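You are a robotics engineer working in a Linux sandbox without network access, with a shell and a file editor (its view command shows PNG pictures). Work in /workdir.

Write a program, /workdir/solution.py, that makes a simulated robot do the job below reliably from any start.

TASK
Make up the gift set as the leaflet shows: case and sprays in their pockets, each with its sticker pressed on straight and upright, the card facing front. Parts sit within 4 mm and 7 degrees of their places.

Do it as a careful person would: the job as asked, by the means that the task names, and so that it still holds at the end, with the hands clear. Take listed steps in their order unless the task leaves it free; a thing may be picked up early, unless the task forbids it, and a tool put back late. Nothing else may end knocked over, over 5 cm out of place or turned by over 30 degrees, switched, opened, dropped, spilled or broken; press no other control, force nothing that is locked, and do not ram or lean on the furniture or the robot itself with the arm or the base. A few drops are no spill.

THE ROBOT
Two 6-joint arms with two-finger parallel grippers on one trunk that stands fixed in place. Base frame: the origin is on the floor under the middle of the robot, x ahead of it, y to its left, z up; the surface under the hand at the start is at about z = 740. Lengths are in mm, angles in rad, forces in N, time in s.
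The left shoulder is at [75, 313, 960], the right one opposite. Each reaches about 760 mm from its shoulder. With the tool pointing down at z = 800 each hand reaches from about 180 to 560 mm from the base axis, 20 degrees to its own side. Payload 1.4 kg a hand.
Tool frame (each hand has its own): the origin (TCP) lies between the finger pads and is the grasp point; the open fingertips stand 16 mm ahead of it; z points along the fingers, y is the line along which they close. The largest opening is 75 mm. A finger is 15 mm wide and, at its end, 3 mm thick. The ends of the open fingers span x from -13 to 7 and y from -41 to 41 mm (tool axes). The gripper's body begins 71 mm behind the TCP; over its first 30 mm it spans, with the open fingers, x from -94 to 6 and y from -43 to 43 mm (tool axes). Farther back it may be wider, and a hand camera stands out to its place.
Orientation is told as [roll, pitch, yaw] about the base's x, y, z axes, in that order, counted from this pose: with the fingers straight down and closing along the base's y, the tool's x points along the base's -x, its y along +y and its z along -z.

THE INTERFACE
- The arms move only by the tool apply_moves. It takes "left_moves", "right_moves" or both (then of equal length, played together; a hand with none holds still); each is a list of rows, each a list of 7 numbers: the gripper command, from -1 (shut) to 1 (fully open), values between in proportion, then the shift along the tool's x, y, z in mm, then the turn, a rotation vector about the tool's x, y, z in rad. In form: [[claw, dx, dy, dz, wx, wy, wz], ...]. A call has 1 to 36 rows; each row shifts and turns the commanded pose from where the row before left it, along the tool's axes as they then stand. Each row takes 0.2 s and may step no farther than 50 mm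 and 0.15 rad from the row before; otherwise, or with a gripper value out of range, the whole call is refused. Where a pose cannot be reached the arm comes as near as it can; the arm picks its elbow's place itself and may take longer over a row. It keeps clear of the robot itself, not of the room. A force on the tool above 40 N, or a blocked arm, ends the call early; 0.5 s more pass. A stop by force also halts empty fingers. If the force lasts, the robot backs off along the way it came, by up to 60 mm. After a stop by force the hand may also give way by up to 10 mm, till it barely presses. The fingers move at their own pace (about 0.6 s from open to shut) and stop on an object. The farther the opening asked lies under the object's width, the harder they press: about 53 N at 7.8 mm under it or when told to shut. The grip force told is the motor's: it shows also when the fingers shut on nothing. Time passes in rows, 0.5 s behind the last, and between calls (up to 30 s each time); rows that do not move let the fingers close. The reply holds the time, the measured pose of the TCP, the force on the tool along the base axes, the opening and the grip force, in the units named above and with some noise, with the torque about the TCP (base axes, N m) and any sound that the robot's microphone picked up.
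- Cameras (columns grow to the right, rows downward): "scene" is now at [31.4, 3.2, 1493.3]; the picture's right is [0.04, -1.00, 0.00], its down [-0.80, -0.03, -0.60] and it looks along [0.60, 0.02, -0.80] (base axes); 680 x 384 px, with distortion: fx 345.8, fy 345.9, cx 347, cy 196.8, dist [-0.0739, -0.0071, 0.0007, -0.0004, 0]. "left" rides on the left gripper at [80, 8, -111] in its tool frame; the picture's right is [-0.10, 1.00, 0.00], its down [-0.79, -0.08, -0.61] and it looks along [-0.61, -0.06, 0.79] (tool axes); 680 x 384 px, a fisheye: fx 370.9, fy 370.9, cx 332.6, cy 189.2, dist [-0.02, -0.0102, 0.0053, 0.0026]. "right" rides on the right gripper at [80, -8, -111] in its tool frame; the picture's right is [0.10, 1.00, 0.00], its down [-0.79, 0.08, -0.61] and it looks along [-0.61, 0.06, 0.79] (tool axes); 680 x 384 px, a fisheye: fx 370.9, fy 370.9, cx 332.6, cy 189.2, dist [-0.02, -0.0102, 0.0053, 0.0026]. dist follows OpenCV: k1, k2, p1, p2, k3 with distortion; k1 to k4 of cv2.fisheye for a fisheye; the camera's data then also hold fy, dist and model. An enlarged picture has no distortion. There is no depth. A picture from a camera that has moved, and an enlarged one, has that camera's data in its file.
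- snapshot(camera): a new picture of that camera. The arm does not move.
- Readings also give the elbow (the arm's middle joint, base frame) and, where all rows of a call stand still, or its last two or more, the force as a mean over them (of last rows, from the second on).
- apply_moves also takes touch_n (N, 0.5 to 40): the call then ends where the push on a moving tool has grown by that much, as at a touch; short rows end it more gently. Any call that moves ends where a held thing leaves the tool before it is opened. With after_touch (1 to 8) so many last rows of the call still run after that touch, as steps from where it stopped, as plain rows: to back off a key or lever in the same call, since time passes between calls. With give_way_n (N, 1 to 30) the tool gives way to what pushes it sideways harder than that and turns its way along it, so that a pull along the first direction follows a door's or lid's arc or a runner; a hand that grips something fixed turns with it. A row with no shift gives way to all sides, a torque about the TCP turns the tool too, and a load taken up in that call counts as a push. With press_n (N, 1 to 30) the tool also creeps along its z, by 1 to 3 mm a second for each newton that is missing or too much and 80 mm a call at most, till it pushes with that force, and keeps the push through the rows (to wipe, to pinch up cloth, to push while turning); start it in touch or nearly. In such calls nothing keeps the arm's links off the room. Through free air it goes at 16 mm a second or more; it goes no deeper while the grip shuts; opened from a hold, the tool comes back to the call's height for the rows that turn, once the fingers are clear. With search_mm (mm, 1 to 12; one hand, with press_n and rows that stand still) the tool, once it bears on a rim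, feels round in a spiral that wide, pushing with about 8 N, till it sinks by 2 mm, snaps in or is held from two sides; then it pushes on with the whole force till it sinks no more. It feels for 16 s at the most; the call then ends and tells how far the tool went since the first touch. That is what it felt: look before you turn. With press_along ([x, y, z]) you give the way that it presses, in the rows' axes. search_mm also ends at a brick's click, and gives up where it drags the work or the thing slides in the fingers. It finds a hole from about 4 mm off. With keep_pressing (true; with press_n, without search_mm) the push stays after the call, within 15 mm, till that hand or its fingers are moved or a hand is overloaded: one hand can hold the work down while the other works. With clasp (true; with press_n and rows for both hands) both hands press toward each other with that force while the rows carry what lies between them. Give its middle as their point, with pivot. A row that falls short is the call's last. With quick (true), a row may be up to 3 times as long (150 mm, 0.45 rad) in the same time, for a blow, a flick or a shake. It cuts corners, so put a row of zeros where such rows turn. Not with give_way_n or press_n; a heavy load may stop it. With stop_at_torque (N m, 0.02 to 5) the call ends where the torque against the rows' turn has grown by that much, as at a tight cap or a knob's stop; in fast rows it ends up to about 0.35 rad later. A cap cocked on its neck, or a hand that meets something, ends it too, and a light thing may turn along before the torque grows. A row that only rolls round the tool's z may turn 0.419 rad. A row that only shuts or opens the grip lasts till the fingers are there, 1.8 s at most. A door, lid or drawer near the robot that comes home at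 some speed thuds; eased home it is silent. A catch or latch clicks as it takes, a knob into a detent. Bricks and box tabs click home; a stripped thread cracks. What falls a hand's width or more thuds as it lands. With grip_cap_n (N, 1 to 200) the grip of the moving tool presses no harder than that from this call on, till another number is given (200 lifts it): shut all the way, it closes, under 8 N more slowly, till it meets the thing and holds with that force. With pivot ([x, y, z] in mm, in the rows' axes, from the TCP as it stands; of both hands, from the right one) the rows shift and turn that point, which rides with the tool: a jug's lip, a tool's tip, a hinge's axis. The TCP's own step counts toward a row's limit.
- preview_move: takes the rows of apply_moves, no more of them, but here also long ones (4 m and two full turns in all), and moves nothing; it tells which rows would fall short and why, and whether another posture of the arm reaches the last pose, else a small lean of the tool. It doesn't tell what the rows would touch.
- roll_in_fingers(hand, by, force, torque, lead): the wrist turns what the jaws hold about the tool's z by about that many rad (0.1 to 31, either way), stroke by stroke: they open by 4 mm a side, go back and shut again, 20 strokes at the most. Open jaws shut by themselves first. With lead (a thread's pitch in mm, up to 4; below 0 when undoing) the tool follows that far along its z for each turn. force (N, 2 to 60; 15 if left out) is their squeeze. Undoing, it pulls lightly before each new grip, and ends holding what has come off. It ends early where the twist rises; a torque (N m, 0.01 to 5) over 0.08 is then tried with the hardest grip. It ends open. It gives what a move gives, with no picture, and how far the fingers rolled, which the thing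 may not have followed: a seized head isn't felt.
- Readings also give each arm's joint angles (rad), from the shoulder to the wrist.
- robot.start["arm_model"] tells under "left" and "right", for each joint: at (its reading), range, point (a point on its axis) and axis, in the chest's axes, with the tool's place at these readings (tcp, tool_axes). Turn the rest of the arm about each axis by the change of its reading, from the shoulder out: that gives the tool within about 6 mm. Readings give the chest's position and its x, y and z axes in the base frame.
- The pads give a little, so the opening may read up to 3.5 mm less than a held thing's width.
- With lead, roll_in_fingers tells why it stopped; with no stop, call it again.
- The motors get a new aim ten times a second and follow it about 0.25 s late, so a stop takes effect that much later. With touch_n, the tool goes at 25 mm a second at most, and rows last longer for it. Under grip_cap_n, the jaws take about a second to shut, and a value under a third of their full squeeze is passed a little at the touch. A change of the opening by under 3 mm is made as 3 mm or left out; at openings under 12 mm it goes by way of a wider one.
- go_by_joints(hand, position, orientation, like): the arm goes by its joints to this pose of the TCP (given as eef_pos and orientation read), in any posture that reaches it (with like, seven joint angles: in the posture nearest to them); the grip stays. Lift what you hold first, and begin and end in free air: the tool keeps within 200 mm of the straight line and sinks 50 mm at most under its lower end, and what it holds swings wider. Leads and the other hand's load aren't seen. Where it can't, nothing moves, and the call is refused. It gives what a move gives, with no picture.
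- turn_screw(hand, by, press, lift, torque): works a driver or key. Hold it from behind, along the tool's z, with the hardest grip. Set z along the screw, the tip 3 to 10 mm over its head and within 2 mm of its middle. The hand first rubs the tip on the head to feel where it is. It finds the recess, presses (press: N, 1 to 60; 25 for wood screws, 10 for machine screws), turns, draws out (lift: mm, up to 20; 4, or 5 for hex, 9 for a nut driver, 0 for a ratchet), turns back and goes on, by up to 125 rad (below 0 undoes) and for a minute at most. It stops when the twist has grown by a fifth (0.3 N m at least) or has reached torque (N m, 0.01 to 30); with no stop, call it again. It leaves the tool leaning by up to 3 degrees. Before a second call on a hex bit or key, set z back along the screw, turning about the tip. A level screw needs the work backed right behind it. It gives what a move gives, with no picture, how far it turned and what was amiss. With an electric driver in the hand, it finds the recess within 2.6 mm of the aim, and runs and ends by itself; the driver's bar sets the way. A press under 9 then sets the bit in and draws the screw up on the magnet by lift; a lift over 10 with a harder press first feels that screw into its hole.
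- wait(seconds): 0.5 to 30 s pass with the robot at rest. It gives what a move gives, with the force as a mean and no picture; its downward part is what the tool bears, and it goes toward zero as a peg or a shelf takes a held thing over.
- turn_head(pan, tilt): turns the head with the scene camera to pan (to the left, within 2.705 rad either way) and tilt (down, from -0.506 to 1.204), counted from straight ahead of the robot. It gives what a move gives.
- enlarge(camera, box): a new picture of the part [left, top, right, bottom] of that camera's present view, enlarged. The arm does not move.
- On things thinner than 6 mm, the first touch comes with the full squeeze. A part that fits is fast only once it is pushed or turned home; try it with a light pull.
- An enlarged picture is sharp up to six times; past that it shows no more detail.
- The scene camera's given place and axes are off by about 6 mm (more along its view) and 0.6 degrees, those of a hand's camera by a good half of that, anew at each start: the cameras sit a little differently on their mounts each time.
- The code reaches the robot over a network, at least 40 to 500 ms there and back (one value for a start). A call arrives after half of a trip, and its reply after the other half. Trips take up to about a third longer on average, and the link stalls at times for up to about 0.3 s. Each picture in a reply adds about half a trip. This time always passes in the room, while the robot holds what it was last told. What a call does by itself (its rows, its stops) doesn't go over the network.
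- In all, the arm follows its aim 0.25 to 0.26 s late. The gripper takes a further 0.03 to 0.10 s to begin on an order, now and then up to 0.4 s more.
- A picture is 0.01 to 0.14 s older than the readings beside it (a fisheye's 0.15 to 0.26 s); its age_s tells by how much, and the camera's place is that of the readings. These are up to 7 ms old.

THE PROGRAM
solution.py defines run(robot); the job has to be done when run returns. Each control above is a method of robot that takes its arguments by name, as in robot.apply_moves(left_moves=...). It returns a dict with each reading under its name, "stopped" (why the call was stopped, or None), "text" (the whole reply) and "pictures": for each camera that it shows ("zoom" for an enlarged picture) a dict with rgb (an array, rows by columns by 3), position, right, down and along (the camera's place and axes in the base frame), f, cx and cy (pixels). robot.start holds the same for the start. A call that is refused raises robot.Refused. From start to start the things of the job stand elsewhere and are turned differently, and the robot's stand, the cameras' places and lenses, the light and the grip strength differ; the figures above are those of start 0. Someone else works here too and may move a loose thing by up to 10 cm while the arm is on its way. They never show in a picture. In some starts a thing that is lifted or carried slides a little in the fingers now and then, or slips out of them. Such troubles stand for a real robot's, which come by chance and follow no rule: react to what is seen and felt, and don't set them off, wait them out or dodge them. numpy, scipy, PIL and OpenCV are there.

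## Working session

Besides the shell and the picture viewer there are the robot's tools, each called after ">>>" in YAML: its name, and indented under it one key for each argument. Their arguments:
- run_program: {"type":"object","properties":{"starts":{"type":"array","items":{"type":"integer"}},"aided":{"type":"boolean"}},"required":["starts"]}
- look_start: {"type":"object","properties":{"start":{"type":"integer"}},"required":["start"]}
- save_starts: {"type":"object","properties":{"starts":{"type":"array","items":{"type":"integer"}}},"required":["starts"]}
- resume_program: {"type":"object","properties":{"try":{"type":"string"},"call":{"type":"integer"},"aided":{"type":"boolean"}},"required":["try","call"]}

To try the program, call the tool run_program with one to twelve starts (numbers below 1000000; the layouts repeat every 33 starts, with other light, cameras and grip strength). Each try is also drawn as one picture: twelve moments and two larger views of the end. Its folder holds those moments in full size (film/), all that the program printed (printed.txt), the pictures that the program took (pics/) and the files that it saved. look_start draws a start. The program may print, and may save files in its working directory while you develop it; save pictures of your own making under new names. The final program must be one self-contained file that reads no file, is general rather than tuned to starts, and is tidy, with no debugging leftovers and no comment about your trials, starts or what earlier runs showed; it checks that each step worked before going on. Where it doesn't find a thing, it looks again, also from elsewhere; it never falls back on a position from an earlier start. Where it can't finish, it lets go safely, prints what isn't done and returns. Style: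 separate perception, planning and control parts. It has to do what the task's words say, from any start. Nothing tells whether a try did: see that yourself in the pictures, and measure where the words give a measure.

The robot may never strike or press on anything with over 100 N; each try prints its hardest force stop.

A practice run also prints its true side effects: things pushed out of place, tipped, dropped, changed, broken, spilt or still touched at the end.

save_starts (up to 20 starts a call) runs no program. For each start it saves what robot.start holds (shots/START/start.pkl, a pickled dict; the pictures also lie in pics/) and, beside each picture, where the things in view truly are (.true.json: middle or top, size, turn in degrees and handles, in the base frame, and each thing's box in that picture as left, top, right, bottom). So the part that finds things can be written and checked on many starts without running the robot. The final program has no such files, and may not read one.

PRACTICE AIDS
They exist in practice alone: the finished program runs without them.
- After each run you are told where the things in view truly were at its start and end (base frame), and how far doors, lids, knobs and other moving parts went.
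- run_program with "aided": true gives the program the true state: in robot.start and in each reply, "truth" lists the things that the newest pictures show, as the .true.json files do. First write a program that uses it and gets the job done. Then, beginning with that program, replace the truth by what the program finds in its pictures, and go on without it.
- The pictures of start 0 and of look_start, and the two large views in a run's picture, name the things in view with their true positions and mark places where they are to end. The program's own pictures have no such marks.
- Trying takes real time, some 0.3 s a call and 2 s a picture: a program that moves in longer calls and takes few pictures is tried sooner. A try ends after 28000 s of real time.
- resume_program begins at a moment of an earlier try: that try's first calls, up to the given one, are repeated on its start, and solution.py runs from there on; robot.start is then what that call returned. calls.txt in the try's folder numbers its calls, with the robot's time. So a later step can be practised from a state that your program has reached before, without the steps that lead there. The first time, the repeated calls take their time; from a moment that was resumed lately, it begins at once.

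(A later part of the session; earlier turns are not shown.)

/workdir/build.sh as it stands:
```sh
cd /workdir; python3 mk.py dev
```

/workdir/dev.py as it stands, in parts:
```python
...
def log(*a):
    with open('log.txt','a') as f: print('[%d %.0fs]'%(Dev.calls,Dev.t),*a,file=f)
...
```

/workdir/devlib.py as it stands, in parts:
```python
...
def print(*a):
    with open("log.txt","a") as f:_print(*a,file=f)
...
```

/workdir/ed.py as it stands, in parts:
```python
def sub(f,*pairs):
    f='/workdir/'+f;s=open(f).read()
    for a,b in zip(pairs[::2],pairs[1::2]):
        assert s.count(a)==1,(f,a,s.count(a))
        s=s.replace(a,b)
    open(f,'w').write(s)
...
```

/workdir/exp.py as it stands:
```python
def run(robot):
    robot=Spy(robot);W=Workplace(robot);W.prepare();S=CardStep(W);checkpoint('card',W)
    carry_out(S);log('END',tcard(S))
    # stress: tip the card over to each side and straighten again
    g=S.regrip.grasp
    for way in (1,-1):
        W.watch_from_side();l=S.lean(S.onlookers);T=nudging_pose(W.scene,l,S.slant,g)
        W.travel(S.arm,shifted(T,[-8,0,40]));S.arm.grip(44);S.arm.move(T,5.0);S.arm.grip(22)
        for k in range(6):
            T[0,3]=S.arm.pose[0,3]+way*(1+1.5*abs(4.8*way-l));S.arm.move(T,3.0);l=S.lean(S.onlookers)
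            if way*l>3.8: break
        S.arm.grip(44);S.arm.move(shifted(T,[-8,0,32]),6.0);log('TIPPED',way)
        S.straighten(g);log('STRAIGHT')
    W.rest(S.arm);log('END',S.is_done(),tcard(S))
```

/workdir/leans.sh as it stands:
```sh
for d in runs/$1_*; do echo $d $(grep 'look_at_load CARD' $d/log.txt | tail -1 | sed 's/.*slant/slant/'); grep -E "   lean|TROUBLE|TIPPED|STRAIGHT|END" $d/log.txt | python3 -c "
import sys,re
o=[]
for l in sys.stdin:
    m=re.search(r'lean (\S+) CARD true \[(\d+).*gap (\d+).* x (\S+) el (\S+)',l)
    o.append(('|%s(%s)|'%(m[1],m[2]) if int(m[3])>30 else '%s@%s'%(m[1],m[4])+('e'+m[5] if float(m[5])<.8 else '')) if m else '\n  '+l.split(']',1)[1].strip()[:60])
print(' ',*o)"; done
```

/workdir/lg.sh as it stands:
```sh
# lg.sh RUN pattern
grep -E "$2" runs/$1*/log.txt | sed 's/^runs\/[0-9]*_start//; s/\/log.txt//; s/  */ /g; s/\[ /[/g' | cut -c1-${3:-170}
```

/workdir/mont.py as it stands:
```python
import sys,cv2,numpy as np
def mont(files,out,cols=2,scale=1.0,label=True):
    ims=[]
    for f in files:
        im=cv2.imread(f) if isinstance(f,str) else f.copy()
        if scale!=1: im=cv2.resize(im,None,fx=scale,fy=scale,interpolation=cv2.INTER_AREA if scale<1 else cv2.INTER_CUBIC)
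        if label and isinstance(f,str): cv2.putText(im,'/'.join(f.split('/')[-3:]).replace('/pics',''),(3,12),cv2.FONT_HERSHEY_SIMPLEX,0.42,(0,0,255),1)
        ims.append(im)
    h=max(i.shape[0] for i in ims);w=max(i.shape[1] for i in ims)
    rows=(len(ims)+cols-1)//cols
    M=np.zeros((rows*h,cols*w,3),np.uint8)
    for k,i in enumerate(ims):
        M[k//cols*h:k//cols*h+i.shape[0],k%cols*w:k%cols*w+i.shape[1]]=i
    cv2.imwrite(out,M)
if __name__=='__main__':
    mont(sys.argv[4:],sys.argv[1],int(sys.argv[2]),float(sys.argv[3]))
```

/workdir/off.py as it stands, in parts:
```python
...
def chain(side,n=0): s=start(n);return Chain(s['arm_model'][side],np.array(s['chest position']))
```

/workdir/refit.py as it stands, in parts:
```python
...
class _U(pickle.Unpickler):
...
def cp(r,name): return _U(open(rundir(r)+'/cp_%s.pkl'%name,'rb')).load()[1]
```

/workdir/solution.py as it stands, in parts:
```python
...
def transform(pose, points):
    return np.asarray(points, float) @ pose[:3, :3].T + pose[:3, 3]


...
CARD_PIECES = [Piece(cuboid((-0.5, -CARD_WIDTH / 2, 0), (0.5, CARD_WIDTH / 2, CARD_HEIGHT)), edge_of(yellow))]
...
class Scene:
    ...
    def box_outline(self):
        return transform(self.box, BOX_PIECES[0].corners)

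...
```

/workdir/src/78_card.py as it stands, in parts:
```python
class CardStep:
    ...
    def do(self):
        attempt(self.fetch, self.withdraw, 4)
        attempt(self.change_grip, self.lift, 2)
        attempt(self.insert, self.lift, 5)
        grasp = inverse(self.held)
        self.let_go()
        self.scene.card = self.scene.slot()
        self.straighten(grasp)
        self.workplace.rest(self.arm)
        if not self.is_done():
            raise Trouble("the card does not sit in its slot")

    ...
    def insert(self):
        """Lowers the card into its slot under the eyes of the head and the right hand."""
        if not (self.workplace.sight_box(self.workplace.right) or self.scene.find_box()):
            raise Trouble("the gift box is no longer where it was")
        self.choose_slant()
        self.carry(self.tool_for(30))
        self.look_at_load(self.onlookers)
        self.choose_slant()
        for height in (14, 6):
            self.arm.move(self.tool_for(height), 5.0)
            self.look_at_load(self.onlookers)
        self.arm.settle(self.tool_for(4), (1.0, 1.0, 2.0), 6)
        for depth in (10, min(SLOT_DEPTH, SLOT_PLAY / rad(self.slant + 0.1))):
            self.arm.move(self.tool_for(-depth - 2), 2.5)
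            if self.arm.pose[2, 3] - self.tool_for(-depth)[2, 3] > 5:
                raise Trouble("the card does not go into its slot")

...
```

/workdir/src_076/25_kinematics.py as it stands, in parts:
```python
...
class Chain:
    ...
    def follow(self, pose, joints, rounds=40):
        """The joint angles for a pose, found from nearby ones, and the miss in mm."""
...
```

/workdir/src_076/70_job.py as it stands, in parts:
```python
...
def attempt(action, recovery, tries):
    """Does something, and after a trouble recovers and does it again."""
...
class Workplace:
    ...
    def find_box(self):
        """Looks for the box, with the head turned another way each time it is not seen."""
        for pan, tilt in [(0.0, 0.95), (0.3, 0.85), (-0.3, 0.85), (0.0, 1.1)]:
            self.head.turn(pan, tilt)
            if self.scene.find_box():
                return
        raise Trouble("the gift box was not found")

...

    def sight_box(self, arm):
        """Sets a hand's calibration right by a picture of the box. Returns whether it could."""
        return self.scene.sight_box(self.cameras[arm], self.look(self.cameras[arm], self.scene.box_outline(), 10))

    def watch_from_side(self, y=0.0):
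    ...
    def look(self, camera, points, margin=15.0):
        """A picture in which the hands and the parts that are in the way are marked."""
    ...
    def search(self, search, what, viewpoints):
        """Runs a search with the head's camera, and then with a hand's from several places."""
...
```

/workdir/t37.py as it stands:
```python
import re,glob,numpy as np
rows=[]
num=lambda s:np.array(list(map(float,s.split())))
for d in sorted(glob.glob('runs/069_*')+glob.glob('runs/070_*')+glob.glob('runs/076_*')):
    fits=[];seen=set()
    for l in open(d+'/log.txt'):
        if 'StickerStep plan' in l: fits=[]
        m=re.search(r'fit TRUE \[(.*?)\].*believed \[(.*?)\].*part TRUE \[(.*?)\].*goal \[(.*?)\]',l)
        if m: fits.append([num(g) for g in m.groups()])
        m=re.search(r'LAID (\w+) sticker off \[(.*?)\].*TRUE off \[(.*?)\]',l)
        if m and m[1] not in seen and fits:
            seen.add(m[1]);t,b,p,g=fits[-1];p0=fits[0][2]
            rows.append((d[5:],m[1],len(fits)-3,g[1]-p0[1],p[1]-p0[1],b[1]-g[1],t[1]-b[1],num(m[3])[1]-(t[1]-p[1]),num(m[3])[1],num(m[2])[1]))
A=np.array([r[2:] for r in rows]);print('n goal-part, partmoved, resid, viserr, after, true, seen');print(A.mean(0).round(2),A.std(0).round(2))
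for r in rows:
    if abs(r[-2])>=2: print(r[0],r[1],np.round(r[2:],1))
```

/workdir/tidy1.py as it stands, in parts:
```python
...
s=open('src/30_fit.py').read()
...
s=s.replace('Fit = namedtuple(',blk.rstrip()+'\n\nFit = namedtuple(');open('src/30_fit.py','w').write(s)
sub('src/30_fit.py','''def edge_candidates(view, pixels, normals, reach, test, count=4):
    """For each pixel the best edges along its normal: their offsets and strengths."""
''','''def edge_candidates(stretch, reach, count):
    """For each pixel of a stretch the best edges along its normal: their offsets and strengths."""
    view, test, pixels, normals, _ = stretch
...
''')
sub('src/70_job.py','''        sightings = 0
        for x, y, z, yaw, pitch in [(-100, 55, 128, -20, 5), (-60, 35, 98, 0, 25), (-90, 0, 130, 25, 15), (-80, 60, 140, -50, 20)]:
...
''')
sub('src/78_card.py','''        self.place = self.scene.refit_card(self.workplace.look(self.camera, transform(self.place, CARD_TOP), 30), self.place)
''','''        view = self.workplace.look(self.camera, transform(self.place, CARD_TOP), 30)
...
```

```bash
cd /workdir; python3 - <<'E'
from ed import *
sub('src/70_job.py','''    def sight_box(self, arm):
        """Sets a hand's calibration right by a picture of the box. Returns whether it could."""
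        return self.scene.sight_box(self.cameras[arm], self.look(self.cameras[arm], self.scene.box_outline(), 10))
''','''    def sight_box(self, arm, *in_the_way):
        """Sets a hand's calibration right by a picture of the box. Returns whether it could."""
        view = self.look(self.cameras[arm], self.scene.box_outline(), 10)
        return self.scene.sight_box(self.cameras[arm], view, *in_the_way)
''')
sub('src/78_card.py','''        if not (self.workplace.sight_box(self.workplace.right) or self.scene.find_box()):
''','''        card = transform(self.arm.pose @ self.held, CARD_PIECES[0].corners)
        if not (self.workplace.sight_box(self.workplace.right, card) or self.scene.find_box()):
''','attempt(self.insert, self.lift, 5)','attempt(self.insert, self.lift, 8)')
E
cp exp_full.py exp.py; python3 mk.py && python3 lint.py solution.py | tail -5; sh build.sh; python3 -c "
print([33*k+l for k,l in zip(range(201,213),[1,3,6,8,11,12,15,16,19,0,5,13])])"
```

```text
long lines []
trailing ws []
3+ blanks []
no 2 blanks []
2289 lines
[6634, 6669, 6705, 6740, 6776, 6810, 6846, 6880, 6916, 6930, 6968, 7009]
```

>>> run_program:
  starts: [6634,6669,6705,6740,6776,6810,6846,6880,6916,6930,6968,7009]
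  aided: true

```text
start 6634: the program ran to its end; ended at 812 s after 458 calls; force stops 0; side effects: none; picture: runs/079_start6634/film.png
truly, at the start (base frame, mm): yellow mask case middle [490.0, 142.0, 759.0], turned -88.0 degrees; pink pocket spray middle [480.0, 334.0, 765.0], turned 9.0 degrees; blue pocket spray middle [496.0, 219.0, 765.0], turned -86.0 degrees; navy sticker middle [556.0, -310.0, 814.0], turned -90.0 degrees; green sticker middle [543.0, -370.0, 814.0], turned -90.0 degrees; orange sticker middle [543.0, -250.0, 814.0], turned -90.0 degrees; yellow greeting card middle [628.0, 240.0, 811.0], turned -90.0 degrees; pen pot middle [-15.0, 580.0, 799.0], turned 180.0 degrees; sticker peel block middle [572.0, -310.0, 781.0], turned -90.0 degrees
truly, at the end (base frame, mm): yellow mask case middle [488.0, -47.0, 774.0], turned -90.0 degrees; pink pocket spray middle [488.0, 29.0, 777.0], turned -90.0 degrees; blue pocket spray middle [489.0, -136.0, 777.0], turned -90.0 degrees; navy sticker middle [485.0, -46.0, 785.0], turned -90.0 degrees; green sticker middle [465.0, 36.0, 794.0], turned -90.0 degrees; orange sticker middle [467.0, -129.0, 794.0], turned -90.0 degrees; yellow greeting card middle [562.0, -46.0, 814.0], turned -90.0 degrees; pen pot middle [-15.0, 580.0, 799.0], turned 180.0 degrees; sticker peel block middle [571.0, -310.0, 781.0], turned -90.0 degrees
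The gift set is made up.

start 6669: the program ran to its end; ended at 879 s after 476 calls; force stops 0; side effects: none; picture: runs/079_start6669/film.png
truly, at the start (base frame, mm): yellow mask case middle [490.0, 192.0, 759.0], turned -88.0 degrees; pink pocket spray middle [499.0, 347.0, 765.0], turned -95.0 degrees; blue pocket spray middle [496.0, 269.0, 765.0], turned -86.0 degrees; navy sticker middle [556.0, -260.0, 814.0], turned -90.0 degrees; green sticker middle [543.0, -320.0, 814.0], turned -90.0 degrees; orange sticker middle [543.0, -200.0, 814.0], turned -90.0 degrees; yellow greeting card middle [628.0, 290.0, 811.0], turned -90.0 degrees; pen pot middle [-15.0, 630.0, 799.0], turned 180.0 degrees; sticker peel block middle [572.0, -260.0, 781.0], turned -90.0 degrees
truly, at the end (base frame, mm): yellow mask case middle [489.0, 4.0, 774.0], turned -90.0 degrees; pink pocket spray middle [489.0, 79.0, 777.0], turned -90.0 degrees; blue pocket spray middle [487.0, -86.0, 777.0], turned -90.0 degrees; navy sticker middle [488.0, 4.0, 785.0], turned -90.0 degrees; green sticker middle [467.0, 87.0, 794.0], turned -89.0 degrees; orange sticker middle [466.0, -78.0, 794.0], turned -90.0 degrees; yellow greeting card middle [564.0, 4.0, 814.0], turned -90.0 degrees; pen pot middle [-15.0, 630.0, 799.0], turned 180.0 degrees; sticker peel block middle [571.0, -260.0, 781.0], turned -90.0 degrees
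The gift set is made up.

start 6705: the program ran to its end; ended at 1006 s after 491 calls; force stops 0; side effects: none; picture: runs/079_start6705/film.png
truly, at the start (base frame, mm): yellow mask case middle [490.0, 142.0, 759.0], turned -88.0 degrees; pink pocket spray middle [499.0, 297.0, 765.0], turned -95.0 degrees; blue pocket spray middle [496.0, 219.0, 765.0], turned -86.0 degrees; navy sticker middle [556.0, -310.0, 814.0], turned -90.0 degrees; green sticker middle [543.0, -370.0, 814.0], turned -90.0 degrees; orange sticker middle [543.0, -250.0, 814.0], turned -90.0 degrees; yellow greeting card middle [628.0, 240.0, 811.0], turned -90.0 degrees; pen pot middle [-15.0, 580.0, 799.0], turned 180.0 degrees; sticker peel block middle [572.0, -310.0, 781.0], turned -90.0 degrees
truly, at the end (base frame, mm): yellow mask case middle [489.0, -47.0, 774.0], turned -90.0 degrees; pink pocket spray middle [490.0, 28.0, 777.0], turned -90.0 degrees; blue pocket spray middle [490.0, -136.0, 777.0], turned -90.0 degrees; navy sticker middle [488.0, -46.0, 785.0], turned -90.0 degrees; green sticker middle [468.0, 36.0, 794.0], turned -90.0 degrees; orange sticker middle [469.0, -129.0, 794.0], turned -91.0 degrees; yellow greeting card middle [564.0, -47.0, 814.0], turned -90.0 degrees; pen pot middle [-15.0, 580.0, 799.0], turned 180.0 degrees; sticker peel block middle [572.0, -310.0, 781.0], turned -90.0 degrees
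The gift set is made up.

start 6740: the program ran to its end; ended at 776 s after 423 calls; force stops 0; side effects: none; picture: runs/079_start6740/film.png
truly, at the start (base frame, mm): yellow mask case middle [490.0, 192.0, 759.0], turned -88.0 degrees; pink pocket spray middle [499.0, 347.0, 765.0], turned -95.0 degrees; blue pocket spray middle [496.0, 269.0, 765.0], turned -86.0 degrees; navy sticker middle [556.0, -260.0, 814.0], turned -90.0 degrees; green sticker middle [543.0, -320.0, 814.0], turned -90.0 degrees; orange sticker middle [543.0, -200.0, 814.0], turned -90.0 degrees; yellow greeting card middle [627.0, 290.0, 811.0], turned -90.0 degrees; pen pot middle [-15.0, 630.0, 799.0], turned 180.0 degrees; sticker peel block middle [572.0, -260.0, 781.0], turned -90.0 degrees
truly, at the end (base frame, mm): yellow mask case middle [490.0, 6.0, 774.0], turned -90.0 degrees; pink pocket spray middle [489.0, 81.0, 777.0], turned -90.0 degrees; blue pocket spray middle [489.0, -85.0, 777.0], turned -90.0 degrees; navy sticker middle [489.0, 6.0, 785.0], turned -89.0 degrees; green sticker middle [468.0, 88.0, 794.0], turned -90.0 degrees; orange sticker middle [468.0, -77.0, 794.0], turned -90.0 degrees; yellow greeting card middle [564.0, 5.0, 814.0], turned -90.0 degrees; pen pot middle [-15.0, 630.0, 799.0], turned 180.0 degrees; sticker peel block middle [570.0, -259.0, 781.0], turned -90.0 degrees
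The gift set is made up.

start 6776: the program ran to its end; ended at 830 s after 471 calls; force stops 0; side effects: none; picture: runs/079_start6776/film.png
truly, at the start (base frame, mm): yellow mask case middle [490.0, 192.0, 759.0], turned -88.0 degrees; pink pocket spray middle [499.0, 347.0, 765.0], turned -95.0 degrees; blue pocket spray middle [496.0, 269.0, 765.0], turned -86.0 degrees; navy sticker middle [556.0, -260.0, 814.0], turned -90.0 degrees; green sticker middle [543.0, -320.0, 814.0], turned -90.0 degrees; orange sticker middle [543.0, -200.0, 814.0], turned -90.0 degrees; yellow greeting card middle [628.0, 290.0, 811.0], turned -90.0 degrees; pen pot middle [-15.0, 630.0, 799.0], turned 180.0 degrees; sticker peel block middle [572.0, -260.0, 781.0], turned -90.0 degrees
truly, at the end (base frame, mm): yellow mask case middle [489.0, 6.0, 774.0], turned -90.0 degrees; pink pocket spray middle [489.0, 80.0, 777.0], turned -90.0 degrees; blue pocket spray middle [488.0, -84.0, 777.0], turned -90.0 degrees; navy sticker middle [488.0, 7.0, 785.0], turned -91.0 degrees; green sticker middle [468.0, 89.0, 794.0], turned -90.0 degrees; orange sticker middle [468.0, -76.0, 794.0], turned -91.0 degrees; yellow greeting card middle [562.0, 5.0, 814.0], turned -90.0 degrees; pen pot middle [-15.0, 630.0, 799.0], turned 180.0 degrees; sticker peel block middle [572.0, -260.0, 781.0], turned -90.0 degrees
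The gift set is made up.

start 6810: the program ran to its end; ended at 788 s after 422 calls; force stops 0; side effects: none; picture: runs/079_start6810/film.png
truly, at the start (base frame, mm): yellow mask case middle [490.0, 192.0, 759.0], turned -88.0 degrees; pink pocket spray middle [499.0, 347.0, 765.0], turned -95.0 degrees; blue pocket spray middle [496.0, 269.0, 765.0], turned -86.0 degrees; navy sticker middle [556.0, -260.0, 814.0], turned -90.0 degrees; green sticker middle [543.0, -320.0, 814.0], turned -90.0 degrees; orange sticker middle [543.0, -200.0, 814.0], turned -90.0 degrees; yellow greeting card middle [628.0, 290.0, 811.0], turned -90.0 degrees; pen pot middle [-15.0, 630.0, 799.0], turned 180.0 degrees; sticker peel block middle [572.0, -260.0, 781.0], turned -90.0 degrees
truly, at the end (base frame, mm): yellow mask case middle [489.0, 4.0, 774.0], turned -90.0 degrees; pink pocket spray middle [488.0, 80.0, 777.0], turned -90.0 degrees; blue pocket spray middle [488.0, -86.0, 777.0], turned -90.0 degrees; navy sticker middle [489.0, 4.0, 785.0], turned -90.0 degrees; green sticker middle [467.0, 86.0, 794.0], turned -89.0 degrees; orange sticker middle [468.0, -78.0, 794.0], turned -91.0 degrees; yellow greeting card middle [562.0, 4.0, 814.0], turned -90.0 degrees; pen pot middle [-15.0, 630.0, 799.0], turned 180.0 degrees; sticker peel block middle [570.0, -260.0, 781.0], turned -90.0 degrees
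The gift set is made up.

start 6846: the program ran to its end; ended at 874 s after 403 calls; force stops 0; side effects: none; picture: runs/079_start6846/film.png
truly, at the start (base frame, mm): yellow mask case middle [490.0, 192.0, 759.0], turned -88.0 degrees; pink pocket spray middle [499.0, 347.0, 765.0], turned -95.0 degrees; blue pocket spray middle [496.0, 269.0, 765.0], turned -86.0 degrees; navy sticker middle [556.0, -260.0, 814.0], turned -90.0 degrees; green sticker middle [543.0, -320.0, 814.0], turned -90.0 degrees; orange sticker middle [543.0, -200.0, 814.0], turned -90.0 degrees; yellow greeting card middle [628.0, 290.0, 811.0], turned -90.0 degrees; gift box middle [500.0, 5.0, 760.0], turned -90.0 degrees; gift set board middle [545.0, 5.0, 753.0], turned -90.0 degrees; sticker peel block middle [572.0, -260.0, 781.0], turned -90.0 degrees
truly, at the end (base frame, mm): yellow mask case middle [488.0, 4.0, 774.0], turned -90.0 degrees; pink pocket spray middle [488.0, 79.0, 777.0], turned -90.0 degrees; blue pocket spray middle [490.0, -86.0, 777.0], turned -90.0 degrees; navy sticker middle [487.0, 2.0, 785.0], turned -90.0 degrees; green sticker middle [467.0, 86.0, 794.0], turned -89.0 degrees; orange sticker middle [469.0, -79.0, 794.0], turned -91.0 degrees; yellow greeting card middle [561.0, 283.0, 758.0], turned -92.0 degrees; pen pot middle [-15.0, 630.0, 799.0], turned 180.0 degrees; sticker peel block middle [571.0, -260.0, 781.0], turned -90.0 degrees
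Gave up on 'the card in its slot': the card was not found.
Not done: the card in its slot.

start 6880: the program ran to its end; ended at 1254 s after 556 calls; force stops 0; side effects: none; picture: runs/079_start6880/film.png
truly, at the start (base frame, mm): yellow mask case middle [490.0, 142.0, 759.0], turned -88.0 degrees; pink pocket spray middle [499.0, 297.0, 765.0], turned -95.0 degrees; blue pocket spray middle [496.0, 219.0, 765.0], turned -86.0 degrees; navy sticker middle [556.0, -310.0, 814.0], turned -90.0 degrees; green sticker middle [543.0, -370.0, 814.0], turned -90.0 degrees; orange sticker middle [543.0, -250.0, 814.0], turned -90.0 degrees; yellow greeting card middle [628.0, 240.0, 811.0], turned -90.0 degrees; pen pot middle [-15.0, 580.0, 799.0], turned 180.0 degrees; sticker peel block middle [572.0, -310.0, 781.0], turned -90.0 degrees
truly, at the end (base frame, mm): yellow mask case middle [489.0, -45.0, 774.0], turned -90.0 degrees; pink pocket spray middle [490.0, 29.0, 777.0], turned -92.0 degrees; blue pocket spray middle [488.0, -135.0, 777.0], turned -90.0 degrees; navy sticker middle [487.0, -45.0, 785.0], turned -89.0 degrees; green sticker middle [468.0, 34.0, 794.0], turned -92.0 degrees; orange sticker middle [467.0, -129.0, 794.0], turned -89.0 degrees; yellow greeting card middle [562.0, -46.0, 814.0], turned -90.0 degrees; pen pot middle [-15.0, 580.0, 799.0], turned 180.0 degrees; sticker peel block middle [571.0, -310.0, 781.0], turned -90.0 degrees
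Gave up on 'the navy sticker on the yellow case': the navy sticker is not pressed on all over.
The gift set is made up.

start 6916: the program ran to its end; ended at 750 s after 425 calls; force stops 0; side effects: none; picture: runs/079_start6916/film.png
truly, at the start (base frame, mm): yellow mask case middle [490.0, 242.0, 759.0], turned -88.0 degrees; pink pocket spray middle [506.0, 426.0, 765.0], turned 33.0 degrees; blue pocket spray middle [496.0, 319.0, 765.0], turned -86.0 degrees; navy sticker middle [556.0, -210.0, 814.0], turned -90.0 degrees; green sticker middle [543.0, -270.0, 814.0], turned -90.0 degrees; orange sticker middle [543.0, -150.0, 814.0], turned -90.0 degrees; yellow greeting card middle [628.0, 340.0, 811.0], turned -90.0 degrees; pen pot middle [-15.0, 680.0, 799.0], turned 180.0 degrees; sticker peel block middle [572.0, -210.0, 781.0], turned -90.0 degrees
truly, at the end (base frame, mm): yellow mask case middle [490.0, 56.0, 774.0], turned -90.0 degrees; pink pocket spray middle [490.0, 130.0, 777.0], turned -90.0 degrees; blue pocket spray middle [488.0, -34.0, 777.0], turned -90.0 degrees; navy sticker middle [490.0, 55.0, 785.0], turned -90.0 degrees; green sticker middle [468.0, 137.0, 794.0], turned -90.0 degrees; orange sticker middle [467.0, -27.0, 794.0], turned -89.0 degrees; yellow greeting card middle [565.0, 55.0, 814.0], turned -90.0 degrees; pen pot middle [-15.0, 680.0, 799.0], turned 180.0 degrees; sticker peel block middle [571.0, -210.0, 781.0], turned -90.0 degrees
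The gift set is made up.

start 6930: the program ran to its end; ended at 1089 s after 639 calls; force stops 0; side effects: none; picture: runs/079_start6930/film.png
truly, at the start (base frame, mm): yellow mask case middle [494.0, 172.0, 759.0], turned 89.0 degrees; pink pocket spray middle [499.0, 347.0, 765.0], turned -95.0 degrees; blue pocket spray middle [476.0, 260.0, 765.0], turned 73.0 degrees; navy sticker middle [556.0, -260.0, 814.0], turned -90.0 degrees; green sticker middle [543.0, -320.0, 814.0], turned -90.0 degrees; orange sticker middle [543.0, -200.0, 814.0], turned -90.0 degrees; yellow greeting card middle [627.0, 290.0, 811.0], turned -90.0 degrees; pen pot middle [-15.0, 630.0, 799.0], turned 180.0 degrees; sticker peel block middle [572.0, -260.0, 781.0], turned -90.0 degrees
truly, at the end (base frame, mm): yellow mask case middle [488.0, 5.0, 774.0], turned -90.0 degrees; pink pocket spray middle [490.0, 80.0, 777.0], turned -90.0 degrees; blue pocket spray middle [490.0, -86.0, 777.0], turned -90.0 degrees; navy sticker middle [488.0, 3.0, 785.0], turned -91.0 degrees; green sticker middle [469.0, 85.0, 794.0], turned -89.0 degrees; orange sticker middle [469.0, -79.0, 794.0], turned -90.0 degrees; yellow greeting card middle [561.0, 5.0, 814.0], turned -90.0 degrees; pen pot middle [-15.0, 630.0, 799.0], turned 180.0 degrees; sticker peel block middle [571.0, -259.0, 781.0], turned -90.0 degrees
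The gift set is made up.

start 6968: the program ran to its end; ended at 1102 s after 531 calls; force stops 0; side effects: none; picture: runs/079_start6968/film.png
truly, at the start (base frame, mm): yellow mask case middle [490.0, 142.0, 759.0], turned -88.0 degrees; pink pocket spray middle [503.0, 337.0, 765.0], turned 28.0 degrees; blue pocket spray middle [496.0, 219.0, 765.0], turned -86.0 degrees; navy sticker middle [556.0, -310.0, 814.0], turned -90.0 degrees; green sticker middle [543.0, -370.0, 814.0], turned -90.0 degrees; orange sticker middle [543.0, -250.0, 814.0], turned -90.0 degrees; yellow greeting card middle [628.0, 240.0, 811.0], turned -90.0 degrees; pen pot middle [-15.0, 580.0, 799.0], turned 180.0 degrees; sticker peel block middle [572.0, -310.0, 781.0], turned -90.0 degrees; marker pen middle [-70.0, 710.0, 759.0], turned -172.0 degrees
truly, at the end (base frame, mm): yellow mask case middle [486.0, -46.0, 774.0], turned -90.0 degrees; pink pocket spray middle [487.0, 30.0, 777.0], turned -90.0 degrees; blue pocket spray middle [487.0, -135.0, 777.0], turned -89.0 degrees; navy sticker middle [485.0, -47.0, 785.0], turned -90.0 degrees; green sticker middle [465.0, 37.0, 794.0], turned -90.0 degrees; orange sticker middle [464.0, -131.0, 794.0], turned -90.0 degrees; yellow greeting card middle [563.0, -45.0, 814.0], turned -90.0 degrees; pen pot middle [-15.0, 580.0, 799.0], turned 180.0 degrees; sticker peel block middle [570.0, -310.0, 781.0], turned -90.0 degrees; marker pen middle [-70.0, 710.0, 759.0], turned -172.0 degrees
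Gave up on 'the navy sticker on the yellow case': the navy sticker is not pressed on all over.
The gift set is made up.

start 7009: the program ran to its end; ended at 862 s after 492 calls; force stops 0; side effects: none; picture: runs/079_start7009/film.png
truly, at the start (base frame, mm): yellow mask case middle [490.0, 192.0, 759.0], turned -88.0 degrees; pink pocket spray middle [499.0, 347.0, 765.0], turned -95.0 degrees; blue pocket spray middle [496.0, 269.0, 765.0], turned -86.0 degrees; navy sticker middle [556.0, -260.0, 814.0], turned -90.0 degrees; green sticker middle [543.0, -320.0, 814.0], turned -90.0 degrees; orange sticker middle [543.0, -200.0, 814.0], turned -90.0 degrees; yellow greeting card middle [627.0, 290.0, 811.0], turned -90.0 degrees; gift box middle [500.0, 5.0, 760.0], turned -90.0 degrees; gift set board middle [545.0, 5.0, 753.0], turned -90.0 degrees; sticker peel block middle [572.0, -260.0, 781.0], turned -90.0 degrees
truly, at the end (base frame, mm): yellow mask case middle [489.0, 4.0, 774.0], turned -90.0 degrees; pink pocket spray middle [488.0, 79.0, 777.0], turned -90.0 degrees; blue pocket spray middle [488.0, -78.0, 785.0], turned -53.0 degrees; navy sticker middle [489.0, 3.0, 785.0], turned -91.0 degrees; green sticker middle [466.0, 86.0, 794.0], turned -90.0 degrees; orange sticker middle [466.0, -77.0, 794.0], turned -90.0 degrees; yellow greeting card middle [566.0, 5.0, 814.0], turned -90.0 degrees; sticker peel block middle [571.0, -260.0, 781.0], turned -90.0 degrees
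The gift set is made up.
```

```bash
cd /workdir; sh lg.sh 079 TROUBLE 140; sh lg.sh 079 FINAL 300 | cut -d']' -f2- ; sh leans.sh 079 | grep -v TROUBLE; sed -i "s/glob.glob('runs\/069_\*')+glob.glob('runs\/070_\*')+glob.glob('runs\/076_\*')/glob.glob('runs\/079_*')/" t37.py; python3 t37.py
```

```text
6705:[433 922s] TROUBLE the card does not go into its slot
6846:[362 802s] TROUBLE the card is not seen in the fingers
6846:[372 825s] TROUBLE the card was not found
6846:[381 842s] TROUBLE the card was not found
6846:[390 859s] TROUBLE the card was not found
6846:[403 866s] TROUBLE the card is not seen in its slot
6880:[124 221s] TROUBLE the left arm was stopped: stopped in row 7 (left hand): the held thing left the tool; the commanded pose is now the 
6880:[363 770s] TROUBLE the navy sticker is not pressed on all over
6880:[422 981s] TROUBLE the navy sticker is not pressed on all over
6930:[202 338s] TROUBLE the left arm was stopped: stopped in row 6 (left hand): the held thing left the tool; the commanded pose is now the 
6930:[401 635s] TROUBLE the navy sticker does not come to its place
6968:[298 612s] TROUBLE the navy sticker is not pressed on all over
6968:[365 844s] TROUBLE the navy sticker is not pressed on all over
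7009:[88 136s] TROUBLE the left arm was stopped: stopped in row 13 (left hand): the held thing left the tool; the commanded pose is now the 
7009:[418 765s] TROUBLE the left arm was stopped: stopped in row 3 (left hand): the held thing left the tool; the commanded pose is now the 
7009:[457 823s] TROUBLE the card does not go into its slot
 FINAL mask [-1 -1 0] y0 t0 | nav [-4 0 0] y0 t0 | blue [0 -0 0] y0 t0 | ora [-1 -1 0] y0 t0 | pink [-1 0 0] y0 t0 | gre [-3 0 0] y0 t0 | card [-2 0 0] y0 t2
 FINAL mask [1 0 0] y0 t0 | nav [0 0 0] y0 t0 | blue [-1 -0 0] y0 t0 | ora [-1 0 0] y0 t0 | pink [1 0 0] y0 t0 | gre [0 1 0] y1 t0 | card [1 0 0] y0 t0
 FINAL mask [0 -1 0] y0 t0 | nav [-1 0 0] y0 t0 | blue [1 -0 0] y0 t0 | ora [1 -1 0] y-1 t0 | pink [1 -0 0] y0 t0 | gre [0 0 0] y0 t0 | card [0 -1 0] y0 t0
 FINAL mask [1 1 0] y0 t0 | nav [0 1 0] y1 t0 | blue [0 -0 0] y0 t0 | ora [0 0 0] y0 t0 | pink [0 2 0] y0 t0 | gre [0 1 0] y0 t0 | card [0 0 0] y0 t0
 FINAL mask [0 1 0] y0 t0 | nav [-1 2 0] y-1 t0 | blue [-1 0 0] y0 t0 | ora [0 1 0] y-1 t0 | pink [0 0 0] y0 t0 | gre [0 2 0] y0 t0 | card [-2 0 0] y0 t2
 FINAL mask [0 0 0] y0 t0 | nav [0 0 0] y0 t0 | blue [-1 -0 0] y0 t0 | ora [0 0 0] y-1 t0 | pink [-1 2 0] y0 t0 | gre [-1 0 0] y1 t0 | card [-2 0 0] y0 t2
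 FINAL mask [-1 0 0] y0 t0 | nav [-2 -2 0] y0 t0 | blue [1 -0 0] y0 t0 | ora [1 -1 0] y-1 t0 | pink [-1 0 0] y0 t0 | gre [-1 0 0] y1 t0 | card [-3 279 -56] y-2 t98
 FINAL mask [0 0 0] y0 t0 | nav [-2 0 0] y1 t0 | blue [-1 -0 0] y0 t0 | ora [-1 -2 0] y1 t0 | pink [1 -1 0] y-2 t0 | gre [0 -3 0] y-2 t0 | card [-2 -1 0] y0 t2
 FINAL mask [1 1 0] y0 t0 | nav [1 0 0] y0 t0 | blue [-1 0 0] y0 t0 | ora [-1 0 0] y1 t0 | pink [1 0 0] y0 t0 | gre [0 0 0] y0 t0 | card [1 0 0] y0 t1
 FINAL mask [-1 0 0] y0 t0 | nav [-1 -2 0] y-1 t0 | blue [1 -2 0] y0 t0 | ora [1 -2 0] y0 t0 | pink [1 0 0] y0 t0 | gre [1 -2 0] y1 t0 | card [-3 0 0] y0 t3
 FINAL mask [-1 -1 0] y0 t0 | nav [-2 -2 0] y0 t0 | blue [-0 -1 0] y1 t0 | ora [-2 -4 0] y0 t0 | pink [0 0 0] y0 t0 | gre [-1 0 0] y0 t0 | card [1 0 0] y0 t0
 FINAL mask [0 0 0] y0 t0 | nav [0 -1 0] y-1 t0 | blue [-6 6 8] y37 t90 | ora [-2 1 0] y0 t0 | pink [-1 0 0] y0 t0 | gre [-2 0 0] y0 t0 | card [2 1 0] y0 t2
runs/079_start6634 slant 2 el 0.93 tip in card [ 1. 45.5 70.5]
  |-2.0(562)| |-2.0(562)| |-2.0(562)|
runs/079_start6669 slant 1 el 0.95 tip in card [-0.3 50.6 69.3]
  |-4.6(559)| -4.3@-3.2 -1.5@2.9 0.4@4.1 |0.5(564)| |0.2(564)| |0.2(564)|
runs/079_start6705 slant 3 el 0.91 tip in card [ 2.5 42.3 68. ]
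  
runs/079_start6740 slant 0 el 1.00 tip in card [ 1.3 47.5 68.1]
  |-0.4(564)| |-0.6(564)| |-0.6(564)|
runs/079_start6776 slant 2 el 0.94 tip in card [ 0.6 49.6 68. ]
  |-2.2(562)| |-2.6(562)| |-2.6(562)|
runs/079_start6810 slant 2 el 0.97 tip in card [ 0.7 51.1 70.6]
  |-2.7(562)| |-2.4(562)| |-2.4(562)|
runs/079_start6846
  
runs/079_start6880 slant 2 el 0.92 tip in card [ 1.1 47.8 69.9]
  
runs/079_start6916 slant 1 el 0.96 tip in card [ 0.3 47.4 67.2]
  |0.8(565)| |0.8(565)| |0.8(565)|
runs/079_start6930 slant 3 el 0.94 tip in card [ 1.1 46.7 68.6]
  
runs/079_start6968 slant 1 el 0.92 tip in card [-0.9 46. 68.9]
  
runs/079_start7009 slant 0 el 0.97 tip in card [ 1.7 50.9 68.6]
  
n goal-part, partmoved, resid, viserr, after, true, seen
[ 2.69 -0.1   0.19 -0.35 -0.02  0.38 -0.28 -0.32] [2.51 1.05 0.77 0.88 0.59 1.96 1.28 0.95]
079_start6880 green [ 6.   1.1  0.  -1.7  0.1 -1.7 -2.2 -2.7]
079_start6930 navy [14.   2.3  1.  -1.8 -0.5 -2.  -3.  -2.2]
079_start6968 orange [ 6.   0.7  2.  -1.8 -1.4  1.4 -3.1 -2.9]
079_start7009 orange [ 3.  -4.   1.9 -0.1 -0.4 10.4  4.   1.1]
```

```bash
cd /workdir; cat > lu.py <<'E'
import re,glob,sys,numpy as np
num=lambda s:np.array(list(map(float,s.split())))
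for d in sorted(glob.glob('runs/%s*'%sys.argv[1])):
    o='';
    for l in open(d+'/log.txt'):
        m=re.search(r'CHECKPOINT (\w+)_st',l)
        if m: o+='\n  '+m[1][:3]
        m=re.search(r'fit TRUE \[(.*?)\].*believed \[(.*?)\].*part TRUE \[(.*?)\].*goal \[(.*?)\]',l)
        if m: t,b,p,g=[num(x) for x in m.groups()]
        m=re.search(r'   misalignment \[(.*?)\] \[(.*?)\]',l)
        if m: e=num(m[1]);o+=' (%.1f %.1f %.0f|p%.0f,%.0f)'%(e[0],e[1],num(m[2])[2],p[0],p[1])
        m=re.search(r'LAID (\w+) sticker off \[(.*?)\].*TRUE off \[(.*?)\]',l)
        if m and not o.endswith(']'): o+=' => %s true %s'%(num(m[2])[:2],num(m[3])[:2])
    print(d[5:],o)
E
python3 lu.py 079
```

```text
079_start6634 
  gre (-0.5 -1.2 0|p-13,82) (-0.4 -1.5 0|p-13,82) (-0.1 -0.7 -0|p-13,82) => [-1.7 -0.6] true [-1.  -0.5]
  nav (1.4 -0.1 0|p-11,0) (-0.9 -0.1 -0|p-11,0) => [-2.9  0.1] true [-3.  0.]
  ora (-0.9 -1.5 -1|p-12,-82) (-0.4 -1.6 -1|p-11,-82) (-0.1 -0.1 1|p-11,-82) => [-1.1 -0. ] true [-1.  -0.5]
079_start6669 
  gre (-0.9 0.4 1|p-12,82) => [-0.8  0.9] true [0.  1.5]
  nav (-0.5 -0.1 0|p-11,0) => [-1.2  0.5] true [-2.  0.]
  ora (0.2 -1.1 -0|p-12,-82) (1.1 1.5 -0|p-12,-82) (3.0 1.5 -0|p-13,-82) (0.7 1.6 0|p-13,-82) (-1.8 1.5 0|p-13,-84) (1.4 1.2 0|p-13,-82) => [-0.5  0.8] true [0.  0.5]
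079_start6705 
  gre (-1.3 0.6 0|p-11,82) (-0.9 0.8 0|p-10,82) => [-1.4  0.3] true [-1.   0.5]
  nav (1.8 -0.4 -0|p-11,-1) (-0.1 0.9 -0|p-11,-1) => [-2.1  0.5] true [-2.  1.]
  ora (0.1 -0.0 -0|p-11,-82) => [-0.6 -0.1] true [ 0.  -0.5]
079_start6740 
  gre (-1.0 0.3 0|p-11,82) (-1.1 0.3 0|p-11,82) => [-0.7  0.5] true [-1.   0.5]
  nav (-0.9 -0.3 1|p-11,0) => [-1.3 -0.4] true [-1. -1.]
  ora (-1.0 -1.3 -0|p-11,-82) (-1.0 0.2 -0|p-12,-82) => [-1.1 -0.2] true [0.  0.5]
079_start6776 
  gre (-0.2 -1.5 1|p-12,82) (0.0 0.5 0|p-12,82) => [-0.1  1.2] true [-0.2  1.1]
  nav (-0.4 -0.3 -0|p-11,1) => [-1.3  0.7] true [-1.  1.]
  ora (-0.7 0.8 1|p-11,-84) (-0.8 0.9 -0|p-11,-82) (2.4 -0.0 -0|p-12,-82) (1.1 0.0 -0|p-13,-82) => [0.2 0.2] true [1.  0.5]
079_start6810 
  gre (-0.2 -0.5 -1|p-13,82) => [-0.2 -0.7] true [ 0.  -1.5]
  nav (0.2 0.4 0|p-11,0) => [0.5 0.2] true [0. 1.]
  ora (-1.1 -0.8 0|p-12,-82) (-1.0 -0.7 -0|p-11,-82) (1.1 0.6 -0|p-13,-82) => [0.8 0.6] true [1.  0.5]
079_start6846 
  gre (-0.5 -0.1 0|p-12,82) => [-0.6  0.1] true [-1.  -0.5]
  nav (0.0 -0.6 -0|p-11,-1) => [-0.7 -1.1] true [-1. -1.]
  ora (0.6 0.1 -0|p-11,-82) => [-0.4  0. ] true [ 0.  -0.5]
079_start6880 
  gre (-1.0 -2.7 1|p-12,82) (-1.2 -2.5 0|p-12,82) (-1.3 -2.4 1|p-13,82) (-1.2 -2.2 -0|p-12,82) (-0.9 -2.0 0|p-12,82) (-0.9 -1.9 0|p-11,82) => [-1.1 -2.7] true [-0.2 -2.2]
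  nav (-0.6 -0.7 0|p-11,-1)
  ora (0.0 -0.8 1|p-13,-82) => [-0.8 -0.9] true [ 0.  -1.5]
079_start6916 
  gre (0.7 -0.7 -0|p-11,82) => [-0.4 -0.7] true [ 0.  -0.5]
  nav (0.9 -0.0 0|p-12,0) => [-0.2 -0.8] true [ 0. -1.]
  ora (1.4 -0.7 -1|p-12,-82) (1.3 -0.5 -0|p-13,-82) (-0.0 -0.5 -0|p-13,-82) => [ 0.1 -0.3] true [ 0.  -0.5]
079_start6930 
  gre (-1.0 -1.3 -1|p-12,84) (-1.0 -1.5 -0|p-12,84) (-1.1 -1.5 -0|p-12,82) (-1.1 -1.3 -0|p-11,82) (-1.1 -1.5 0|p-11,82) => [-0.7 -1.6] true [-1.  -1.5]
  nav (-1.1 -2.8 0|p-12,0) (-1.3 -2.6 -0|p-11,1) (-1.3 -2.5 -0|p-11,1) (-1.4 -2.5 -0|p-11,1) (-2.1 -2.5 0|p-11,1) (-1.9 -2.3 -0|p-11,1) (-1.3 -2.3 -0|p-11,1) (-1.4 -2.3 0|p-11,1) (-1.3 -2.1 -0|p-11,1) (-1.4 -2.0 0|p-11,1) (-1.5 -2.0 -0|p-11,1) (-1.0 -2.0 -0|p-11,1) => [-0.7 -2.2] true [ 0. -3.]
  ora (-1.2 -0.6 -0|p-11,-82) (-1.0 -0.5 -0|p-11,-82) => [-0.7 -0.9] true [ 0.  -0.5]
079_start6968 
  gre (-0.8 -0.9 -0|p-13,82) (-0.6 -0.8 -0|p-13,82) => [-1.1 -0.8] true [-1.  -0.5]
  nav (-0.4 -0.4 0|p-12,1)
  ora (-2.0 -3.6 -1|p-12,-82) (-1.3 -3.5 -1|p-12,-82) (0.6 -2.8 -0|p-11,-82) (-0.3 -2.4 -1|p-12,-82) (-0.9 -2.3 -1|p-13,-82) (-0.3 -1.8 -0|p-13,-80) => [-2.2 -2.9] true [-1.9 -3.1]
079_start7009 
  gre (0.1 -0.5 -0|p-12,82) => [-1.  -0.1] true [-1.  -0.5]
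  nav (0.4 -1.0 0|p-12,-1) (1.0 -0.9 0|p-12,0) (-1.1 -1.0 -0|p-13,1) (0.5 -0.8 0|p-12,1) => [-0.3 -0.8] true [ 0. -1.]
  ora (0.9 -0.9 -0|p-18,-76) (-0.5 1.3 0|p-16,-89) (-0.5 1.3 -0|p-13,-76) => [-1.6  1.1] true [2.2 4. ]
```

```bash
cd /workdir; grep -E "fit TRUE|TROUBLE" runs/079_start6930/log.txt | sed -n 9,28p | sed 's/ part TRUE/ P/;s/believed/b/;s/  */ /g;s/fit TRUE//' | cut -c1-150; awk '$1>=372 && $1<=392' runs/079_start6930/moves.txt | sed 's/  */ /g' | cut -c1-130
```

```text
[126 203s] re [-12. 1. 2.] yaw 0 tilt 0 | b [-10.7 0.6 1.8] rpy[-0.3 0.8 -0.5]
[134 232s] re [-26.2 248.8 -7. ] yaw 163 tilt 0 | b [-27.1 249.3 -9. ] rpy[ 0.5 0.2 162.6]
[136 234s] re [-26.2 248.8 -7. ] yaw 163 tilt 0 | b [-26.8 249.6 -8.9] rpy[ 0.5 0.2 162.6]
[153 258s] re [-26.5 250.8 -7. ] yaw 60 tilt 0 | b [-27.4 248.9 -8. ] rpy[-0.3 -0.7 60. ]
[157 273s] re [-26.5 250.8 -7. ] yaw 60 tilt 0 | b [-28.5 249.8 -7.4] rpy[ 0.2 0.3 60. ]
[159 275s] re [-26.5 250.8 -7. ] yaw 60 tilt 0 | b [-28.9 250.7 -7.6] rpy[ 0.2 0. 60. ]
[189 311s] re [-11. -81.5 5. ] yaw 0 tilt 0 | b [-11.5 -81.6 5.3] rpy[ 2.7 -0.1 0. ]
[196 329s] re [ -0.3 350.5 -7. ] yaw -5 tilt 0 | b [ -1.5 353.3 -8.9] rpy[ 1. -0.4 -5. ]
[198 331s] re [ -0.3 350.5 -7. ] yaw -5 tilt 0 | b [ -1.2 353.9 -8.6] rpy[ 1.2 -0.4 -5.1]
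[202 338s] TROUBLE the left arm was stopped: stopped in row 6 (left hand): the held thing left the tool; the commanded pose is now the measured one
[217 370s] re [ -1.5 352.5 -7. ] yaw -4 tilt 0 | b [ -2.8 354.7 -7.9] rpy[ 0.9 -0.4 -3.8]
[219 373s] re [ -1.5 352.5 -7. ] yaw -4 tilt 0 | b [ -2.4 354.5 -8. ] rpy[ 1.1 -0.5 -3.7]
[243 402s] re [-13. 82.5 5. ] yaw 0 tilt 0 | b [-12.9 82.5 5. ] rpy[-0.7 -0.2 0. ]
[266 448s]  [-29. 81. 50.] yaw 1 tilt 22 | b [-29. 80.4 50.2] rpy[-1. 21.1 0.4] P [-13. 82.5 5. ] yaw 0 tilt 0 goal [-33.4 81.9 21.9] rpy[0. 0. 0.5]
[269 450s]  [-34. 78. 34.] yaw 0 tilt 21 | b [-34.1 77.7 33.9] rpy[-0.7 20.7 0.4] P [-13. 82.5 5. ] yaw 0 tilt 0 goal [-33.4 81.9 21.9] rpy[0. 0. 0.5]
[272 452s]  [-33. 80. 29.] yaw 0 tilt 18 | b [-32.7 79.7 28.9] rpy[-0.7 17.3 0.5] P [-13. 82.5 5. ] yaw 0 tilt 0 goal [-33.4 81.9 21.9] rpy[0. 0. 0.5]
[279 458s]  [-33. 81. 27.] yaw 0 tilt 9 | b [-33.1 80.6 24. ] rpy[-0.1 5.3 0.4] P [-12. 83.5 5. ] yaw 0 tilt 0 goal [-33.4 81.9 21.9] rpy[0. 0. 0.5]
[285 463s]  [-32. 81. 27.] yaw 1 tilt 8 | b [-32.7 80.7 23.9] rpy[-0.3 4.6 1. ] P [-12. 83.5 5. ] yaw 0 tilt 0 goal [-32.6 81.9 21.9] rpy[0. 0. 1.]
[291 467s]  [-32. 80. 26.] yaw 1 tilt 6 | b [-32.5 80.9 23.6] rpy[-0.5 3.6 1.1] P [-12. 82.5 5. ] yaw 0 tilt 1 goal [-32.1 82.2 21.9] rpy[0. 0. 1.2]
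[297 472s]  [-32. 80. 26.] yaw 1 tilt 5 | b [-31.9 80.9 23.4] rpy[-0.7 3.2 1.3] P [-11.1 82.5 5. ] yaw 1 tilt 1 goal [-31.8 82.3 21.9] rpy[0. 0. 1.4]
372 r settle to [453.2 11. 800.8] len 3.9 err [-1.8 -2.8 -3.3] [-0.3 0.3 0.2]deg F [-0.5 -2.2 -1.6] gap 0.3
373 r settle to [453.2 11. 800.8] len 4.7 err [-1. -2.2 -2.3] [-0.4 0.4 -0.3]deg F [-0.8 -2.5 -0.7] gap 0.3
374 r settle to [453.2 11. 800.8] len 3.3 err [-0.5 -1.7 -1.5] [-0.8 0.3 -0.1]deg F [-1.2 0.9 -0.6] gap 0.3
375 r settle to [453.2 11. 800.8] len 2.3 err [-0.5 -1.7 -1.5] [-0.7 0.3 -0.1]deg F [ 0. 0.5 -1.1] gap 0.3
378 r settle to [454. 11.7 800.8] len 3.1 err [-1.5 -2.9 -2. ] [-0.6 0.3 -0.1]deg F [-2. -3.5 0.7] gap 0.3
379 r settle to [454. 11.7 800.8] len 3.9 err [-1.5 -2.7 -2.1] [-0.5 0.3 -0.1]deg F [-2.2 -4.3 1.7] gap 0.3
380 r settle to [454. 11.7 800.8] len 3.7 err [-1.4 -2.5 -1.9] [-0.5 0.3 -0.1]deg F [-2. -2.4 0.9] gap 0.3
381 r settle to [454. 11.7 800.8] len 3.4 err [-1.4 -2.5 -1.9] [-0.5 0.3 -0.1]deg F [-2.2 -2.3 1.2] gap 0.3
384 r settle to [453.9 11.5 800.8] len 3.2 err [-1.3 -2.4 -1.8] [-0.7 0.1 -0.1]deg F [-1.5 -1.7 -0.8] gap 0.3
385 r settle to [453.9 11.5 800.8] len 3.3 err [-1.7 -2.3 -3.2] [-0.6 0.5 -0. ]deg F [ 0.6 0.2 -1. ] gap 0.3
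386 r settle to [453.9 11.5 800.8] len 4.3 err [-1.2 -1.7 -2.2] [-0.5 0.3 0.1]deg F [-1.4 0.6 -0.8] gap 0.3
387 r settle to [453.9 11.5 800.8] len 3.0 err [-1. -1.4 -2.1] [-0.3 0.3 -0.1]deg F [ 0.3 0.2 -1.2] gap 0.3
390 r settle to [454.2 12.4 800.8] len 3.5 err [-1.6 -2.5 -3. ] [-0.7 0.4 0.1]deg F [-1.9 -2.6 1.2] gap 0.3
391 r settle to [454.2 12.4 800.8] len 4.2 err [-1.6 -2.4 -3.1] [-0.3 0.3 -0.1]deg F [-1.4 -1.6 -0.9] gap 0.3
392 r settle to [454.2 12.4 800.8] len 4.2 err [-1.5 -2.2 -2.8] [-0.3 0.3 -0.1]deg F [-0.9 -2.2 -2.3] gap 0.3
```

```bash
cd /workdir; cat > t39.py <<'E'
from refit import *
def load(d):
    out=[];f=open(d+'/stiff.pkl','rb')
    while 1:
        try: out.append(pickle.load(f))
        except EOFError: return out
for d in sorted(glob.glob('runs/079_*')):
    W=cp(d[5:],'card') if 0 else None
    W=_U(open(d+'/cp_card.pkl','rb')).load()[1]
    S=load(d);o=d[9:]
    for arm in (W.right,W.left):
        prev=None;P=[[] for _ in range(6)];N=[[] for _ in range(6)]
        for side,cmd,j,F,T,by in S:
            if side!=arm.side: continue
            if prev is not None and by in('move','swing','travel','line_up','peel','approach','put','insert','settle','check','bring','calibrate','rest'):
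                c=arm.chain.follow(cmd,j,6)[0];dj=j-prev
                if by in ('line_up','peel','approach','insert','settle','check'):
                  for i in range(6):
                    if 0.004<abs(dj[i])<0.15: (P if dj[i]>0 else N)[i].append((c-j)[i]*1e3)
            prev=j
        m=lambda L:np.array([np.median(x) if len(x)>2 else np.nan for x in L]);s=lambda L:np.array([np.std(x) if len(x)>2 else np.nan for x in L])
        o+=' %s F%s D%s'%(arm.side[0],((m(P)-m(N))/2).round(0).astype(int),((m(P)+m(N))/2).round(0).astype(int))
        if d.endswith('6930') : o+=' sd%s%s'%(s(P).round(0),s(N).round(0))
    print(o)
E
python3 t39.py 2>&1 | grep -v Warn | sed 's/-9223372036854775808/ n/g;s/   */  /g'
```

```text
Traceback (most recent call last):
  File "/workdir/t39.py", line 9, in <module>
  W=_U(open(d+'/cp_card.pkl','rb')).load()[1]
  ^^
NameError: name '_U' is not defined
```

```bash
cd /workdir; sed -i 's/^from refit import \*/from refit import *\nfrom refit import _U/' t39.py; python3 t39.py 2>&1 | grep -v Warn | sed 's/-9223372036854775808/ n/g;s/   */ /g'
```

```text
 o+=' %s F%s D%s'%(arm.side[0],((m(P)-m(N))/2).round(0).astype(int),((m(P)+m(N))/2).round(0).astype(int))
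start6634 r F[ n n n n n n] D[ n n n n n n] l F[ n n n n n n] D[ n n n n n n]
start6669 r F[ n n n n n n] D[ n n n n n n] l F[ n n n n n n] D[ n n n n n n]
start6705 r F[ n n n n n n] D[ n n n n n n] l F[ n n n n n n] D[ n n n n n n]
start6740 r F[ n n n n n n] D[ n n n n n n] l F[ n n n n n n] D[ n n n n n n]
start6776 r F[ n n n n n n] D[ n n n n n n] l F[ n n n n n n] D[ n n n n n n]
start6810 r F[ n n n n n n] D[ n n n n n n] l F[ n n n n n n] D[ n n n n n n]
start6846 r F[ n n n n n n] D[ n n n n n n] l F[ n n n n n n] D[ n n n n n n]
start6880 r F[ n n n n n n] D[ n n n n n n] l F[ n n n n n n] D[ n n n n n n]
start6916 r F[ n n n n n n] D[ n n n n n n] l F[ n n n n n n] D[ n n n n n n]
start6930 r F[ n n n n n n] D[ n n n n n n] sd[nan nan nan nan nan nan][nan nan nan nan nan nan] l F[ n n n n n n] D[ n n n n n n] sd[nan nan nan nan nan nan][nan nan nan nan nan nan]
start6968 r F[ n n n n n n] D[ n n n n n n] l F[ n n n n n n] D[ n n n n n n]
start7009 r F[ n n n n n n] D[ n n n n n n] l F[ n n n n n n] D[ n n n n n n]
```

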